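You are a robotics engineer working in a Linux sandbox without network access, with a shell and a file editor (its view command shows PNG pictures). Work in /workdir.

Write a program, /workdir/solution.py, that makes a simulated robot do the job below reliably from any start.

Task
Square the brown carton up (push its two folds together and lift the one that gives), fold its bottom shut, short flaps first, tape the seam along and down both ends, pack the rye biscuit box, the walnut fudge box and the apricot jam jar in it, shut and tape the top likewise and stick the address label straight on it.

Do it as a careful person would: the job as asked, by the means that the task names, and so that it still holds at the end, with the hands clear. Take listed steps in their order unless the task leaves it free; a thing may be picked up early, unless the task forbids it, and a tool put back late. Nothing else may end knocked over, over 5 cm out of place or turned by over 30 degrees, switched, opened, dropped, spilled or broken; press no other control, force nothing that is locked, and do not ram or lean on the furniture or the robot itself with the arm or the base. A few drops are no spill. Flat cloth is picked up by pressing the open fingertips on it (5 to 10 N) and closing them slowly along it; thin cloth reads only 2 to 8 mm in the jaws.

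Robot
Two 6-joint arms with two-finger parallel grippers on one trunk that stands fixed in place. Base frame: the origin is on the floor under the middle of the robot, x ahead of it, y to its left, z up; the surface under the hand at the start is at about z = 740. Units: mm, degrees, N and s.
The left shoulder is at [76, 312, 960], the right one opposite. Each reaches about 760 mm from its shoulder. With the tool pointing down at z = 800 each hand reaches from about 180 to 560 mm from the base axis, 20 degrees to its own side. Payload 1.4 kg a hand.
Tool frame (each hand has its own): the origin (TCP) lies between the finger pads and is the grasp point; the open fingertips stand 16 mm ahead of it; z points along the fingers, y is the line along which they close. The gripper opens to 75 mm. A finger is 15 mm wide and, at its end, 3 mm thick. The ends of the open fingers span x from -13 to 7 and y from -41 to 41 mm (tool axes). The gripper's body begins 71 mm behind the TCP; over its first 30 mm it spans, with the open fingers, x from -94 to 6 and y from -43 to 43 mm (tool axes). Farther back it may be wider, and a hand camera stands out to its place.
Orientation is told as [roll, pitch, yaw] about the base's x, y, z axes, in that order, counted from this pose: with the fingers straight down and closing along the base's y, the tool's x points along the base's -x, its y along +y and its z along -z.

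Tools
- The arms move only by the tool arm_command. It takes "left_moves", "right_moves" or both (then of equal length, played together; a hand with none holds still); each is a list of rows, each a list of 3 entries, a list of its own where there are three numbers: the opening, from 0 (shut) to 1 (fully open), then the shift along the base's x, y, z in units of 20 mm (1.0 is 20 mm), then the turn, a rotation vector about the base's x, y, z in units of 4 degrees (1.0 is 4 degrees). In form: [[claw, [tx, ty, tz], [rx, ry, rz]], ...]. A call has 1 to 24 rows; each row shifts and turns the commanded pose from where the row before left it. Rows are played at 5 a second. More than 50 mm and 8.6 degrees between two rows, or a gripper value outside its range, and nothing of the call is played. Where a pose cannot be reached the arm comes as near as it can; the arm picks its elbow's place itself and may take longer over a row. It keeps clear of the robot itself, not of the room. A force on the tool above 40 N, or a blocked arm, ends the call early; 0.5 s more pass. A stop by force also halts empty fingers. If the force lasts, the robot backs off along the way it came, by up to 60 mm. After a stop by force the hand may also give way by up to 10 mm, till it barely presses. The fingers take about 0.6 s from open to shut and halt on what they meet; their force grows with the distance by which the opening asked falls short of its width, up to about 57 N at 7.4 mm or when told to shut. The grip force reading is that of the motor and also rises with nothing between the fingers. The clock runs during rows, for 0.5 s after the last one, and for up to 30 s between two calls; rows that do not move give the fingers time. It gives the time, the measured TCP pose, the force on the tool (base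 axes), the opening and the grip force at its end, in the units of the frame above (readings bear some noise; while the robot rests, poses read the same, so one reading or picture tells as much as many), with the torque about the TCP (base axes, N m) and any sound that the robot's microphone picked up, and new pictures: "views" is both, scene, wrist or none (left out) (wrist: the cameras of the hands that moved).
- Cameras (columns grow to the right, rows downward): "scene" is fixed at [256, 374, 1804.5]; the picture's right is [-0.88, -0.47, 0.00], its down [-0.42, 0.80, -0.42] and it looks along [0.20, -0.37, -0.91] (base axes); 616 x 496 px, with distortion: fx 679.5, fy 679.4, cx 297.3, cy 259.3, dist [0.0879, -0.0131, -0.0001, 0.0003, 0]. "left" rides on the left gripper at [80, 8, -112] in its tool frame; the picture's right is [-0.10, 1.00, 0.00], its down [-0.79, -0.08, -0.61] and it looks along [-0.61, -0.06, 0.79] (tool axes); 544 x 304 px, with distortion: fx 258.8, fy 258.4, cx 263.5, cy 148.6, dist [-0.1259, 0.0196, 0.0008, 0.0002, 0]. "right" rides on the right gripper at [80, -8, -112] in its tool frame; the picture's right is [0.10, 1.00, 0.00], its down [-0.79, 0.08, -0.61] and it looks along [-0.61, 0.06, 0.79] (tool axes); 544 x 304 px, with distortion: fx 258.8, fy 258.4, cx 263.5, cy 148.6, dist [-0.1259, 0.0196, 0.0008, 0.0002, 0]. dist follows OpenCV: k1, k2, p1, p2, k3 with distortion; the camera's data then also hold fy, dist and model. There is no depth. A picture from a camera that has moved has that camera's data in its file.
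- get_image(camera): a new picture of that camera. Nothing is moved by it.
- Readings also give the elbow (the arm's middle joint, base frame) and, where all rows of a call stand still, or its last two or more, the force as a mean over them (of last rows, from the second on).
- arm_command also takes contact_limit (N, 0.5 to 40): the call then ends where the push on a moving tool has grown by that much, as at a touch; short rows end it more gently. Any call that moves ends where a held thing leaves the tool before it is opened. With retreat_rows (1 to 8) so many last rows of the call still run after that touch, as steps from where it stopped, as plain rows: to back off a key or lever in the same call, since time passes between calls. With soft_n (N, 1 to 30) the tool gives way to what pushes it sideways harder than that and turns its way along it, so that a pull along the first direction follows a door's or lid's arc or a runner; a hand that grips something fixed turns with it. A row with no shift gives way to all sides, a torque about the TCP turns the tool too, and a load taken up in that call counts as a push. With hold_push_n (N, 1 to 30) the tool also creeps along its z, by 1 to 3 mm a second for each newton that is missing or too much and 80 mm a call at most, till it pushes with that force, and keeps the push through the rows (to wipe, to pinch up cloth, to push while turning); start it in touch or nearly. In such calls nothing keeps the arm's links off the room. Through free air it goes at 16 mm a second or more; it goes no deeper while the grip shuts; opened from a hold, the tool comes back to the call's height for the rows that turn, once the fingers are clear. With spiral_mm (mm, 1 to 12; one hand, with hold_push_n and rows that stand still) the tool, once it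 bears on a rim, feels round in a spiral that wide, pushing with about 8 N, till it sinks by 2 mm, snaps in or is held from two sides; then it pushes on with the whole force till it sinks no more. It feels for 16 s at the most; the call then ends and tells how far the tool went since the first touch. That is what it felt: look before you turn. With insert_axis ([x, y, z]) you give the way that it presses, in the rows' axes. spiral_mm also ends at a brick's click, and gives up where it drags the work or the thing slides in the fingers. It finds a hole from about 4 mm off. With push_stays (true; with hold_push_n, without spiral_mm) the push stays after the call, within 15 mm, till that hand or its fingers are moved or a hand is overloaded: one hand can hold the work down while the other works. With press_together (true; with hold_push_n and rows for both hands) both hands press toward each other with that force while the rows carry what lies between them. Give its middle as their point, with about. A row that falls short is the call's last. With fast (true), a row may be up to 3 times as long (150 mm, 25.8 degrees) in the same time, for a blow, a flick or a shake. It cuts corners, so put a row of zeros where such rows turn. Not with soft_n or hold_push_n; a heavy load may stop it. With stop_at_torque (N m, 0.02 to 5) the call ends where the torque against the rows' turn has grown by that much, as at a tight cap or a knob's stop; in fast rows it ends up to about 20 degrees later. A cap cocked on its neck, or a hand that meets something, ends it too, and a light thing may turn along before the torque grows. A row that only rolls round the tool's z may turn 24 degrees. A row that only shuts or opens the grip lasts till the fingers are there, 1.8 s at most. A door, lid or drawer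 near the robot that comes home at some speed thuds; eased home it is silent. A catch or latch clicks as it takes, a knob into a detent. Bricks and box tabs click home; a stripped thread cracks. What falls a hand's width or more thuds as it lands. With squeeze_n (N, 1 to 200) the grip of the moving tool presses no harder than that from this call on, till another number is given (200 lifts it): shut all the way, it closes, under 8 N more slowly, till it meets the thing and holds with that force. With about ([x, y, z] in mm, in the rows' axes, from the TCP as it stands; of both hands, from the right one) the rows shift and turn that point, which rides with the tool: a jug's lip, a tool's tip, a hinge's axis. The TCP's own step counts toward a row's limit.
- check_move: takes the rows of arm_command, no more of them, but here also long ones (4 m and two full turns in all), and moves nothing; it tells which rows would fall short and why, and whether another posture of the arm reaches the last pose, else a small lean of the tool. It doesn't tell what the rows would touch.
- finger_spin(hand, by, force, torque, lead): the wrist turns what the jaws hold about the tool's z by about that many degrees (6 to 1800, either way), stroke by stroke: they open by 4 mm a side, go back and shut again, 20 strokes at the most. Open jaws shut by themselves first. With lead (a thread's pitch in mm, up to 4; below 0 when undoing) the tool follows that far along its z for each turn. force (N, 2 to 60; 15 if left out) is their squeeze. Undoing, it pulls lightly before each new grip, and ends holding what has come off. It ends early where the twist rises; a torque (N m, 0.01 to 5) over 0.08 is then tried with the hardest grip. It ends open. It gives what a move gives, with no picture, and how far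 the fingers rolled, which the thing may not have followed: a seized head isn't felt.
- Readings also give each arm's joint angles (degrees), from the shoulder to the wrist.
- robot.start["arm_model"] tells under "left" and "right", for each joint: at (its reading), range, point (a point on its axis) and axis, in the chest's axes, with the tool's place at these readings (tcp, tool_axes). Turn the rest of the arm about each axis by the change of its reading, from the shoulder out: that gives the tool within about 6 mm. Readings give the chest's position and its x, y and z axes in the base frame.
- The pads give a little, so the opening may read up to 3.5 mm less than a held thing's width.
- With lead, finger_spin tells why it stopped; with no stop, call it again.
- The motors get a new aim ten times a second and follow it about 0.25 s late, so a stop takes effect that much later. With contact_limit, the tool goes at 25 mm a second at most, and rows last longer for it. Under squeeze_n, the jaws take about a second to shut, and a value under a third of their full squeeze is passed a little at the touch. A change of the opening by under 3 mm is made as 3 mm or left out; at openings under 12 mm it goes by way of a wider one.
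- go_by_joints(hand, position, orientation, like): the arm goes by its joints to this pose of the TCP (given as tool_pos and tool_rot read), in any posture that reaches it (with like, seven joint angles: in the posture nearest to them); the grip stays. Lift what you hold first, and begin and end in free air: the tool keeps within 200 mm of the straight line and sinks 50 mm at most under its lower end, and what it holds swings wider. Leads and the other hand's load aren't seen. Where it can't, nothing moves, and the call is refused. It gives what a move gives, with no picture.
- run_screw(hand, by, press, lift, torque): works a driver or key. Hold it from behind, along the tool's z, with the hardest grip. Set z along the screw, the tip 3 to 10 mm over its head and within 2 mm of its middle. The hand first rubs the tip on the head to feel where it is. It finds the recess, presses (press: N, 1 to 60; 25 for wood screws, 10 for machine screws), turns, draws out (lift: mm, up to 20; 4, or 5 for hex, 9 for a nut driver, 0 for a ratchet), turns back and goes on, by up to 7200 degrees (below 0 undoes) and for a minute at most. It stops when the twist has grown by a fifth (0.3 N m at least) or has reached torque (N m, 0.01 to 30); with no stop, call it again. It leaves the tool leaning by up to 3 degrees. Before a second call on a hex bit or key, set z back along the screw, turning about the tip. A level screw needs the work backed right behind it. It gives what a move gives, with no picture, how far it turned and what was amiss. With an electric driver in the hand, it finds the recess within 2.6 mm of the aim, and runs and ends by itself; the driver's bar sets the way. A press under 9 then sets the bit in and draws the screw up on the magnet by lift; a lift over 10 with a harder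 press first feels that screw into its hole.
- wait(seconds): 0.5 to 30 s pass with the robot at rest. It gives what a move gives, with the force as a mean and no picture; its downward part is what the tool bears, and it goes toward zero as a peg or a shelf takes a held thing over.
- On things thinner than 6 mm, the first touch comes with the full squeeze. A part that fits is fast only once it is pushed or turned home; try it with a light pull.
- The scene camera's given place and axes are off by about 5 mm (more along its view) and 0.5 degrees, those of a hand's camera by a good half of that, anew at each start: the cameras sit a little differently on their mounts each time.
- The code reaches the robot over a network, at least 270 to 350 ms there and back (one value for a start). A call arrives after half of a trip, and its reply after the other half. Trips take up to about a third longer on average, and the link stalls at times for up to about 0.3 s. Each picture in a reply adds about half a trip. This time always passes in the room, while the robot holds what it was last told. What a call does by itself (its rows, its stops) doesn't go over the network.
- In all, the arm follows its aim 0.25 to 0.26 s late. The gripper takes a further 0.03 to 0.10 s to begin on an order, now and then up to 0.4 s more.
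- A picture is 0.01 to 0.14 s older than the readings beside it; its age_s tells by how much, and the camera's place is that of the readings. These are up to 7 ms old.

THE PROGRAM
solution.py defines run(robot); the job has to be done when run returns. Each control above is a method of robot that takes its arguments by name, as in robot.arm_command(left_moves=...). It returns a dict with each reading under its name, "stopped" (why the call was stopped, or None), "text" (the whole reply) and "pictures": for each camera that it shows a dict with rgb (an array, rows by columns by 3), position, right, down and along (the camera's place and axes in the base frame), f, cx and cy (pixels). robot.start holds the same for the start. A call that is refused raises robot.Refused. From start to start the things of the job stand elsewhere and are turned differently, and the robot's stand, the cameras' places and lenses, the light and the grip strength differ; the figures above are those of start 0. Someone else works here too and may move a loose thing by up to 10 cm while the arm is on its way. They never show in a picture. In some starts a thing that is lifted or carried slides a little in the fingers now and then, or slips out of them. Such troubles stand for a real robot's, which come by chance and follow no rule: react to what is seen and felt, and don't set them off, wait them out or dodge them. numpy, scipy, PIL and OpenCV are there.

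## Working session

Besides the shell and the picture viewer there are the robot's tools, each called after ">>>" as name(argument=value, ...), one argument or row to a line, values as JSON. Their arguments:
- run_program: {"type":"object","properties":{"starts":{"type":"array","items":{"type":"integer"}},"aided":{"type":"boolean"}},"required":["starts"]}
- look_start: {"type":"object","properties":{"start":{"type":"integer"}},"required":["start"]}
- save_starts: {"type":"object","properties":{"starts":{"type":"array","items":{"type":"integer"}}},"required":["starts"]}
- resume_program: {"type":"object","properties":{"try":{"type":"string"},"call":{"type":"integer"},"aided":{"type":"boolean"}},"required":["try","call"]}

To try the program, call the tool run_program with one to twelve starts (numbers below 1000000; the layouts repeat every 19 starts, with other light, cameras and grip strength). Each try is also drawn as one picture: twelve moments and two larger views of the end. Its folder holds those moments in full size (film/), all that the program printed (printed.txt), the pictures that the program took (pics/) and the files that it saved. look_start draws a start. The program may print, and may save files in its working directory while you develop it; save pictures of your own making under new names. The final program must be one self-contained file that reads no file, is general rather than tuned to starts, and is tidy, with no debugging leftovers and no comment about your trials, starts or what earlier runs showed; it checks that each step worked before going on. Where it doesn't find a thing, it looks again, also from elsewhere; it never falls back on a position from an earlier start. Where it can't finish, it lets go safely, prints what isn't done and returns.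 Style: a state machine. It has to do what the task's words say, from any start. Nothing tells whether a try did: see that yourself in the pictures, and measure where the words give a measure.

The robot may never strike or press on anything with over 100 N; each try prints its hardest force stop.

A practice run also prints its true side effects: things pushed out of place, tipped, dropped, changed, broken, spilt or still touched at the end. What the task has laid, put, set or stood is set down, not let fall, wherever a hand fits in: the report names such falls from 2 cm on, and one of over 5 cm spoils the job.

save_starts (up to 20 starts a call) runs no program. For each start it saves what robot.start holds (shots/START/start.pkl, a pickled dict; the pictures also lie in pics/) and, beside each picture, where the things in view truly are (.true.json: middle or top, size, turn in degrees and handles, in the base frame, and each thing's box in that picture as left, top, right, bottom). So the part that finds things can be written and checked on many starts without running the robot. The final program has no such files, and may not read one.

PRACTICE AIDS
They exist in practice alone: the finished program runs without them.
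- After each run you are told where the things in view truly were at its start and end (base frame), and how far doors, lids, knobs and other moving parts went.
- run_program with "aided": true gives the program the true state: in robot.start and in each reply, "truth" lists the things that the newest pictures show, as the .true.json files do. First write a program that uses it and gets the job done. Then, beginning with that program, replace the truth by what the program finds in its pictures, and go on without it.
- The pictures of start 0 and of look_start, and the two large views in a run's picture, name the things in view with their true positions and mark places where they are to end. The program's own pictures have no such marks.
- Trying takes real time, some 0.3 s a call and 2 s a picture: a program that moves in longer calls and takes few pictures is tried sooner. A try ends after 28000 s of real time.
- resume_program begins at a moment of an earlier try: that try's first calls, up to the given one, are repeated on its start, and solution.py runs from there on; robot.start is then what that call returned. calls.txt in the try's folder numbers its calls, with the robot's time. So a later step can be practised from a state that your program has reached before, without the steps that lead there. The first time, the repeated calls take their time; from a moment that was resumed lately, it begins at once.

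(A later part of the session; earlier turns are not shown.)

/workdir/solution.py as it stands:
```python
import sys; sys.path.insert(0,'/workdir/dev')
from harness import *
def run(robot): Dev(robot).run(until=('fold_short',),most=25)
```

```bash
cd /workdir; echo 14; tail -n +36 runs/104_start14/log.txt | cut -c1-130 | head -32; echo 36; tail -n 24 runs/104_start36/log.txt | cut -c1-130
```

```text
14
69 square t172 |l (333,180,773) e(1,-1,-1) F(0,0,-3) g0 |r (468,-174,774) e(-7,18,8) F(4,8,1) g0 
70 square t174 |l (336,183,794) e(1,1,2) F(0,-1,1) g0 
71 square t176 |r (477,-177,796) e(0,1,-1) F(5,0,0) g0 
75 square t179 |l (344,181,767) e(-1,-1,1) F(-2,0,1) g0 |r (478,-177,778) e(2,6,11) F(1,1,7) g0 
76 square t180 |l (346,183,756) e(-1,0,0) F(-2,0,3) g0 |r (476,-173,776) e(1,15,23) F(2,-2,23) g0 
77 square t182 |l (346,183,756) e(-2,0,-1) F(-2,0,2) g0 |r (474,-173,775) e(-2,17,28) F(0,-2,27) g0 
78 square t184 |l (353,173,759) e(-1,2,-2) F(-1,1,0) g0 |r (474,-167,772) e(2,12,23) F(1,-4,24) g0 
79 square t185 |l (359,165,766) e(-1,2,-2) F(0,1,-2) g0 |r (474,-161,771) e(8,8,18) F(3,-3,18) g0 
80 square t187 |l (349,180,774) e(1,-2,0) F(2,-1,-2) g0 |r (477,-168,773) e(0,23,10) F(2,8,2) g0 
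81 square t189 |l (345,181,793) e(0,0,0) F(1,1,-2) g0 
82 square t190 |r (477,-181,795) e(0,1,-2) F(5,0,-2) g0 
86 square t193 |l (366,182,792) e(1,0,-1) F(-3,0,1) g0 
87 square t195 |r (471,-191,797) e(1,0,1) F(-5,0,1) g0 
91 square t198 |l (366,183,768) e(-1,1,0) F(1,-1,1) g0 |r (467,-190,788) e(-2,1,23) F(6,-10,30) g0 
92 square t199 |l (366,183,762) e(0,0,0) F(0,0,-1) g0 |r (464,-186,792) e(0,0,0) F(0,0,4) g0 
36
38 square t111 |r (284,-130,800) e(1,-3,0) F(0,0,2) g0 
42 square t114 |l (490,202,768) e(1,2,3) F(0,0,1) g0 |r (283,-125,770) e(1,-2,0) F(0,0,2) g0 
43 square t117 |l (489,200,754) e(0,0,0) F(1,1,1) g0 
44 square t121 |r (282,-126,757) e(0,0,0) F(0,-1,-1) g0 
45 square t122 |l (490,201,755) e(1,2,1) F(7,5,4) g0 |r (283,-124,763) e(1,-1,-1) F(1,0,-2) g0 
46 square t124 |l (490,202,756) e(1,2,0) F(6,3,2) g0 |r (282,-125,764) e(0,0,-1) F(1,0,-2) g0 
47 square t126 |l (483,190,756) e(2,2,-2) F(-3,2,0) g0 |r (288,-118,766) e(-2,-2,-1) F(-2,-1,1) g0 
48 square t127 |l (484,189,757) e(11,9,-6) F(6,4,-1) g0 |r (290,-118,767) e(-8,-7,-5) F(-3,-4,1) g0 
49 square t129 |l (483,185,756) e(29,28,-19) F(5,12,0) g0 |r (289,-115,769) e(-28,-19,-19) F(-5,-12,-1) g0 
50 square t131 |l (483,182,756) e(44,41,-32) F(7,19,0) g0 |r (292,-112,786) e(-39,-29,-30) F(-13,-18,-1) g0 
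51 square t132 |l (483,180,757) e(53,50,-42) F(16,24,3) g0 |r (292,-111,787) e(-49,-36,-40) F(-12,-24,1) g0 
52 square t135 |l (486,185,756) e(33,27,-19) F(12,12,2) g0 |r (301,-90,846) e(-26,-14,-12) F(-8,-15,7) g0 
53 square t140 |l (481,185,759) e(4,1,-1) F(-3,0,0) g0 |r (369,18,911) e(0,0,3) F(-2,-3,3) g0 
54 square t145 |l (486,192,756) e(0,-2,0) F(0,0,-1) g0 |r (296,-102,832) e(0,0,-1) F(2,1,0) g0 
55 square t147 |r (289,-115,890) e(1,-1,-2) F(1,0,-1) g0 
59 overbend t151 |l (445,223,758) e(0,-3,-2) F(2,0,0) g0 |r (275,-43,882) e(1,-1,-1) F(-1,-2,0) g44 
60 overbend t153 |r (273,-43,853) e(-1,-1,0) F(0,0,0) g44 
62 overbend t160 |l (391,130,754) e(30,32,-7) F(14,17,16) g0 |r (250,-78,902) e(-4,-3,-1) F(1,-1,6) g44 
63 overbend t162 |r (242,-85,886) e(-24,-30,-7) F(-4,-18,31) g45 
64 overbend t164 |l (402,159,839) e(2,0,-5) F(1,0,-1) g0 
65 overbend t168 |l (271,521,954) e(1,1,-1) F(4,3,0) g75 
66 overbend t172 |r (302,3,851) e(-1,-1,-1) F(-1,-3,0) g44 
68 overbend t180 |r (230,-115,952) e(2,0,-3) F(0,-1,-2) g44 
69 stand_up t183 |r (267,-41,946) e(0,0,-1) F(-2,-3,0) g75 
```

```bash
cd /workdir; grep -v survey runs/104_start23/log.txt | grep square | cut -c1-125 | head -48
```

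```text
46 square t121 |l (351,295,791) e(-2,0,-1) F(1,1,-1) g0 
47 square t123 |r (345,-93,798) e(1,-1,0) F(2,0,-2) g0 
51 square t126 |l (352,295,768) e(-2,2,-1) F(0,1,1) g0 |r (343,-94,768) e(0,-1,1) F(0,1,1) g0 
52 square t130 |l (354,295,753) e(0,0,0) F(0,2,1) g0 
53 square t134 |r (342,-94,752) e(0,0,0) F(-4,-3,5) g0 
54 square t135 |l (355,293,758) e(0,0,0) F(0,1,-2) g0 |r (347,-92,761) e(1,1,-1) F(-1,-1,-3) g0 
55 square t136 |l (352,292,757) e(-1,-1,0) F(1,0,-1) g0 |r (348,-93,763) e(2,1,0) F(1,0,-3) g0 
56 square t138 |l (352,283,759) e(0,2,-1) F(1,2,-1) g0 |r (346,-84,764) e(1,-1,-2) F(-1,-2,1) g0 
57 square t140 |l (349,274,763) e(0,2,-1) F(0,0,0) g0 |r (346,-74,771) e(1,-2,-2) F(0,0,0) g0 
58 square t142 |l (354,292,772) e(0,-1,-1) F(2,1,-1) g0 |r (347,-93,777) e(3,1,-1) F(1,1,-2) g0 
59 square t143 |l (354,293,792) e(0,0,-1) F(0,0,-1) g0 
60 square t144 |r (348,-93,796) e(2,0,-1) F(1,0,-3) g0 
64 square t147 |l (348,290,769) e(0,0,0) F(0,1,0) g0 |r (351,-99,768) e(2,-1,-1) F(-1,-2,2) g0 
65 square t148 |l (348,289,758) e(0,0,0) F(0,0,1) g0 |r (350,-98,761) e(1,-1,-1) F(-1,0,2) g0 
66 square t149 |l (348,289,758) e(-1,0,0) F(0,1,1) g0 |r (350,-98,761) e(0,-1,-1) F(-1,0,0) g0 
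67 square t151 |l (348,280,757) e(0,2,-2) F(-1,1,1) g0 |r (350,-86,762) e(0,-2,-2) F(0,-1,1) g0 
68 square t152 |l (349,279,757) e(4,11,-6) F(0,6,0) g0 |r (350,-85,763) e(1,-11,-8) F(0,-6,-2) g0 
69 square t154 |l (351,276,759) e(13,30,-15) F(-1,16,4) g0 |r (350,-82,765) e(3,-32,-26) F(2,-14,-1) g0 
70 square t156 |l (354,274,760) e(23,45,-26) F(-1,25,6) g0 |r (352,-79,781) e(9,-49,-41) F(0,-24,-2) g0 
71 square t158 |l (330,223,789) e(3,5,-6) F(-1,0,2) g0 |r (343,-24,825) e(3,-6,-8) F(0,0,-1) g0 
72 square t160 |l (336,245,775) e(-1,-1,0) F(2,0,-1) g0 |r (347,-27,862) e(1,0,-1) F(0,0,-3) g0 
73 square t164 |l (343,268,763) e(-2,-3,1) F(1,1,1) g0 |r (349,-77,772) e(0,0,0) F(-1,0,2) g0 
74 square t166 |l (349,288,771) e(-1,-2,-1) F(1,0,-2) g0 |r (351,-97,777) e(1,-1,-1) F(0,0,-2) g0 
75 square t168 |l (347,289,791) e(-1,-1,-1) F(0,0,-1) g0 
76 square t169 |r (351,-99,796) e(1,-1,-2) F(0,1,-2) g0 
80 square t174 |l (433,336,794) e(-3,-1,2) F(-2,-2,2) g0 
81 square t176 |r (422,-46,798) e(1,2,-1) F(-4,-2,1) g0 
85 square t178 |l (433,326,779) e(-6,-12,13) F(-1,0,14) g0 |r (421,-49,770) e(0,1,1) F(0,0,2) g0 
86 square t180 |l (432,320,774) e(-9,-27,29) F(1,-1,24) g0 |r (421,-49,764) e(0,0,0) F(-1,0,1) g0 
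87 square t181 |l (432,320,774) e(-8,-28,30) F(2,0,25) g0 |r (421,-48,765) e(0,0,0) F(-3,-1,0) g0 
88 square t183 |l (432,311,773) e(-6,-25,26) F(0,0,22) g0 |r (423,-36,767) e(1,-2,-1) F(0,0,2) g0 
89 square t184 |l (431,308,773) e(-3,-17,22) F(3,2,22) g0 |r (427,-24,774) e(2,-1,-1) F(-2,0,1) g0 
90 square t186 |l (433,326,775) e(-7,-22,15) F(2,-2,10) g0 |r (421,-47,777) e(0,1,-2) F(1,1,-3) g0 
91 square t188 |l (435,335,791) e(-1,-2,-1) F(3,1,-1) g0 
92 square t189 |r (421,-47,797) e(0,1,-2) F(1,1,-2) g0 
96 square t192 |l (437,339,769) e(0,-1,1) F(1,0,1) g0 |r (423,-48,772) e(2,1,1) F(-1,1,1) g0 
97 square t193 |l (437,339,759) e(1,0,2) F(0,-1,2) g0 |r (421,-48,763) e(1,0,0) F(-2,-1,0) g0 
98 square t194 |l (437,338,758) e(1,0,1) F(1,-1,1) g0 |r (422,-47,764) e(1,0,0) F(-2,-1,2) g0 
99 square t196 |l (432,327,757) e(-1,1,-2) F(2,2,-1) g0 |r (424,-35,766) e(2,0,-1) F(0,-1,0) g0 
100 square t197 |l (431,317,761) e(0,2,-2) F(-1,0,1) g0 |r (426,-24,771) e(2,-2,-1) F(-1,-1,0) g0 
101 square t199 |l (434,337,768) e(-1,-1,-2) F(1,0,-1) g0 |r (422,-47,777) e(1,1,-1) F(1,0,-1) g0 
102 square t201 |l (435,337,789) e(-2,-1,-3) F(0,0,-2) g0 
103 square t202 |r (423,-47,798) e(2,0,-1) F(0,1,-2) g0 
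107 square t205 |l (445,327,770) e(-1,-2,0) F(-3,-1,1) g0 |r (412,-56,771) e(1,1,1) F(0,0,0) g0 
108 square t206 |l (444,329,757) e(-2,-1,1) F(-2,-2,0) g0 |r (413,-56,763) e(1,0,3) F(-1,0,6) g0 
109 square t207 |l (445,329,756) e(-1,-1,1) F(-1,0,1) g0 |r (413,-56,762) e(1,0,4) F(-1,0,13) g0 
110 square t209 |l (443,317,757) e(-1,1,0) F(-2,0,1) g0 |r (412,-55,760) e(-2,-12,0) F(-1,-5,17) g0 
111 square t211 |l (444,315,758) e(3,9,-3) F(0,4,0) g0 |r (416,-46,761) e(-2,-15,-6) F(0,-4,2) g0 
```

```bash
cd /workdir/runs; for r in 056 078 080 081; do echo "## $r"; grep -v '^import\|^from\|^$' ${r}_start7/solution.py | cut -c1-260; done
```

```text
## 056
def run(robot):
    b=Bot(robot); b.verb=200
    C,a,d,T=where(b); C[2]=922
    RH=frame(dirn(T+180,42),y=d); Hd=lambda z,s=75:tip(C+a*s+Z*z,RH,1)
    b.by('right',Z*10-d*12,v=8); b.by('right',-a*40,v=10); b.by('right',-Z*18,v=6); b.go(left=(b.pos('left')+Z*10+a*10,None,0),v=8); b.go(left=(Hd(14,80)[0]+d*22,RH,0),v=10); b.go(left=Hd(14,80),v=6); b.go(left=Hd(-6),v=5); b.show(); where(b)
    b.by('right',Z*60-d*40); b.swing(right=(V(300,-472,880),D,.7)); C,a,d,T=where(b); C[2]=922
    b.mv('right',V(300,-472,768),v=12); b.jaw('right',0)
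    c=V(424,-447,0); b.by('right',V(0,0,20),v=10)
    b.path(right=[(c+rot(Z,x)@(V(300,-472,788)-c),rot(Z,x)@D) for x in range(0,56,5)]); b.by('right',V(0,0,-20),v=6); b.jaw('right',.7); b.by('right',V(0,0,90)); b.img(); g=b.T['red tape gun']
    Rg=rot(Z,g['yaw']); o=V(*g['centre'])+Rg@V(141.5,-50.5,0)
    R=Rg@rot(Z,-180)@D; p=o+Rg@V(-175,33.5,-5)
    b.path(right=[(p+V(0,0,90),Rg@rot(Z,x)@D) for x in (-60,-120,-180)],w=8)
    b.mv('right',p,v=12); b.jaw('right',0); b.by('right',V(0,0,170),v=15)
    W=tool(a,C-a*150+Z*30,0); b.swing(right=W); b.img('left'); b.show(); print(where(b),b.T['red tape gun'],b.last['right_tool_rot'],to_rpy(W[1]))
## 078
def run(robot):
    b=Bot(robot); b.verb=200
    def see():
        b.img(); t=b.T['brown carton']; a=az(t['yaw']); return Box(V(*t['centre'][:2],848)+76*az(t['yaw']-90),t['yaw'])
    def rep(tag):
        n=see(); print(b.n,tag,*[I((b.pos(h)-k.C)@k.M)+'F'+I(b.F(h)@k.M) for h in HANDS],'box',I((n.C-k.C)@k.M),n.T-k.T,*[f"{c}{b.T[x+' top flap']['now']:.0f}" for c,x in zip('NFLR',('right','left','back','front')) if x+' top flap' in b.fresh])
        if np.linalg.norm(n.C-k.C)>28: raise SystemExit
    k=see(); L=pN(k,0,30); R=pF(k,0,22); S=Follow(b)
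    b.swing(left=(L[0]+Z*80,pN(k,60)[1],0),right=(R[0]+Z*90,R[1],1)); S.path(left=[L],right=[R],v=15); rep('pre')
    S.path(left=[pN(k,0,0)],right=[pF(k,0,0)],v=6)
    for W in (((7,7),(14,14)),((22,22),(30,30)),((40,35),(50,40)),((65,48),(80,55),(97,62)),((97,75),(97,90))):
        S.path(left=[pN(k,A,0) for A,_ in W],right=[pF(k,B,0) for _,B in W],v=8); rep(str(W[-1]))
    S.path(left=[pN(k,95,0,r=40)],right=[pFork(k,-6,10,(0,0,-6))],v=6); rep('fork')
    L=pN(k,90,25,r=15,ff=0); b.go(left=L,right=pFork(k,-8,0,(0,0,-14)),v=8); rep('fork2')
    L2=pL(k,-13,25); b.path(left=[(k.at(150,20,60),L[1]),(k.at(160,120,80),L2[1]),L2],v=20); rep('preL'); S=Follow(b)
    S.path(left=[pL(k,-13,0)],v=6)
    for W in ((0,12),(25,40),(55,70),(90,)):
        b.go(right=pFork(k,-8,0,(0,3*np.cos(np.radians(W[-1])),-14))); S.path(left=[pL(k,A,0) for A in W],v=8); rep('L%d'%W[-1])
    b.go(left=pL(k,90,0,F=(0,0,-13)),v=6); rep('anchor'); k=see()
    R=pR(k,-12,25); b.path(right=[pFork(k,40),(k.at(-10,-60,115),RF(k,0,55)),(k.at(0,-150,110),pR(k,60)[1],0),R],v=20); rep('preR')
    S.path(right=[pR(k,-12,0)],v=6)
    for W in ((0,12),(25,40),(55,70),(90,)):
        b.go(left=pL(k,90,0,F=(0,-3*np.cos(np.radians(W[-1])),-13))); S.path(right=[pR(k,A,0) for A in W],v=8); rep('R%d'%W[-1])
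    b.go(right=pR(k,90,0,F=(0,0,-6)),v=6)
    b.path(left=[pL(k,60,0,ff=0),pL(k,35,12,ff=0),pHold(k,75,o=15,s=90),pHold(k,45,o=5)],v=15); rep('prehold')
    b.path(left=[pHold(k,20,8),pHold(k,2,18)],v=8); rep('hold')
    b.by('right',Z*90-k.d*40); b.swing(right=(V(330,-400,960),D,1)); rep('held'); b.img('left'); b.wait(.5)
## 080
def run(robot):
    b=Bot(robot); b.verb=200; E=Dev(b); k=E.k; rep=E.rep; pit=30; S=Follow(b)
    P=lambda A,**kw:pPinch(k,A,pit,**kw)
    sR=lambda A:np.interp(A,[20,45,70,90],[48,35,12,0])
    b.path(left=[(k.at(150,40,70),None,.6),P(-8,back=55,g=.6)],v=20)
    S.path(left=[P(-8,g=.6,dz=0)],v=10); b.jaw('left',0); print(b.gap('left'))
    for W in ((0,10,20),(30,40,46)):
        S.path(left=[P(A) for A in W],v=8,w=4)
    rep('L46')
    R=pR(k,-12,25,s=48); b.path(right=[pFork(k,40),(k.at(0,-70,115),RF(k,0,55)),(k.at(25,-150,110),pR(k,60)[1],0),R],v=20); rep('preR')
    b.path(left=[P(A) for A in (55,62,70)],v=8,w=4); rep('L70')
    b.path(left=[P(A) for A in (55,40)],v=8,w=4); b.jaw('left',.3); b.go(left=P(40,back=40,g=.3),v=20); rep('released')
    k=E.k=E.see(); S=Follow(b)
    L=pL(k,35,25,ff=0)
    b.path(left=[(k.at(130,60,90),L[1],0),(L[0]+k.a*30+Z*15,L[1],0)],v=20); S.path(left=[L],right=[pR(k,-10,15,s=48,ff=0)],v=12); rep('preL')
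    S.path(left=[pL(k,38,0,ff=0)],right=[pR(k,-8,0,s=48,ff=0)],v=6); rep('touch')
    for W in ((50,60),(75,90)):
        S.path(left=[pL(k,A,0,ff=.7) for A in W],right=[pR(k,0,0,s=48,ff=0,F=(0,2,0))],v=8); rep('L%d'%W[-1])
    b.go(left=pL(k,90,0,ff=0,F=(0,0,-20)),v=6); rep('anchor')
    for W in ((0,12),(25,40),(55,70),(88,)):
        b.go(left=pL(k,90,0,ff=0,F=(0,-3*np.cos(np.radians(W[-1])),-20))); S.path(right=[pR(k,A,0,s=sR(A),ff=np.interp(A,[50,90],[1,.5])) for A in W],v=8); rep('R%d'%W[-1])
    b.go(right=pR(k,90,0,s=0,F=(0,0,-6)),v=6); rep('press')
    b.path(left=[pL(k,80,0,ff=0),pHold(k,14,o=8,g=.4),pHold(k,12)],v=8); rep('prehold')
    b.path(left=[pHold(k,2,18)],v=6); rep('hold')
    b.by('right',Z*90-k.d*40); b.swing(right=(V(330,-400,960),D,1)); rep('held'); b.img('left'); b.wait(.5)
## 081
def run(robot):
    b=Bot(robot); b.verb=200; E=Dev(b); k=E.k; rep=E.rep
    g=b.T['red tape gun']; Rg=rot(Z,g['yaw']); o=V(*g['centre'])+Rg@V(141.5,-50.5,0)
    R=Rg@rot(Z,-180)@D; p=o+Rg@V(-175,33.5,-5)
    b.swing(right=(p+Z*90,R,.7)); b.mv('right',p,v=12); b.jaw('right',0,squeeze_n=200); b.by('right',V(0,0,170),v=15)
    b.swing(right=tool(k.a,k.at(-150,0,30),0)); b.S.update(C=k.C,a=k.a,ge=np.zeros(3),gR=np.eye(3)); g=Gun(b,k.C,k.a); a=k.a; d=k.d; C=k.C
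    g.learn(-140,-45,0); print(g.e@k.M,rv(g.dR)@k.M)
    g.run([(-116,-50,0,0,0),(-116,-50,0,7,0),(-116,-25,0,6,2),(-116,0,0,5,2),(-112,25,0,2,1),(-95,28,0,2,0),(-85,15,0,2,-6),(-50,14,0,2,-8),(-15,14,0,2,-8)])
    b.img('left')
    b.by('left',Z*90+a*10,v=10); b.by('left',a*30+Z*10+d*20); b.sync('left')
    R=frame(U(-Z-d*.7-a*.36),x=a); t=lambda z:tip(C+a*20+d*55+Z*z,R,0)
    b.path(left=[(b.pos('left')+d*50,R,0),t(40)]); e=t(40)[0]-b.pos('left'); print(e)
    b.go(left=(t(8)[0]+e,R),v=8); b.show()
    p,Rr=strained('left',t(3)[0],R,[(-14*Z,C+a*20+d*55)]); b.go(left=(p+e,Rr,0),v=5,w=2); b.show(); g.st('hold2')
    g.run([(20,14,15,1,-7),(55,14,35,1,-7),(85,14,55,1,-6),(104,14,65,0,-3),(135,-5,70),(135,-30,70),(116,-35,70,-4,0),(116,-65,70,-5,0),(116,-62,58,-4,0),(117,-60,48,-3,0),(118,-58,38,-3,0),(120,-56,30,-3,0),(170,-50,30)])
    b.go(right=g.pose(170,60,20)); b.by('left',Z*60+d*40); b.go(right=g.pose(60,90,0,o=-60))
    Rg=rot(Z,54); R=Rg@rot(Z,-180)@D; p=o+Rg@V(-175,33.5,-5)
    b.swing(right=(p+Z*170,R,0)); b.mv('right',p+Z*20,v=15); b.mv('right',p+Z*2,v=6); b.show(); b.jaw('right',.7); b.by('right',Z*120)
    b.swing(right=lookat('right',C-a*200-d*120+Z*60,C-a*100-Z*30),left=lookat('left',C+a*190+d*100+Z*110,C+a*100-Z*30)); b.img('left'); b.img('right'); b.swing(left=(V(330,400,960),D,1),right=(V(330,-400,980),D,1)); b.img(); b.wait(.5)
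```

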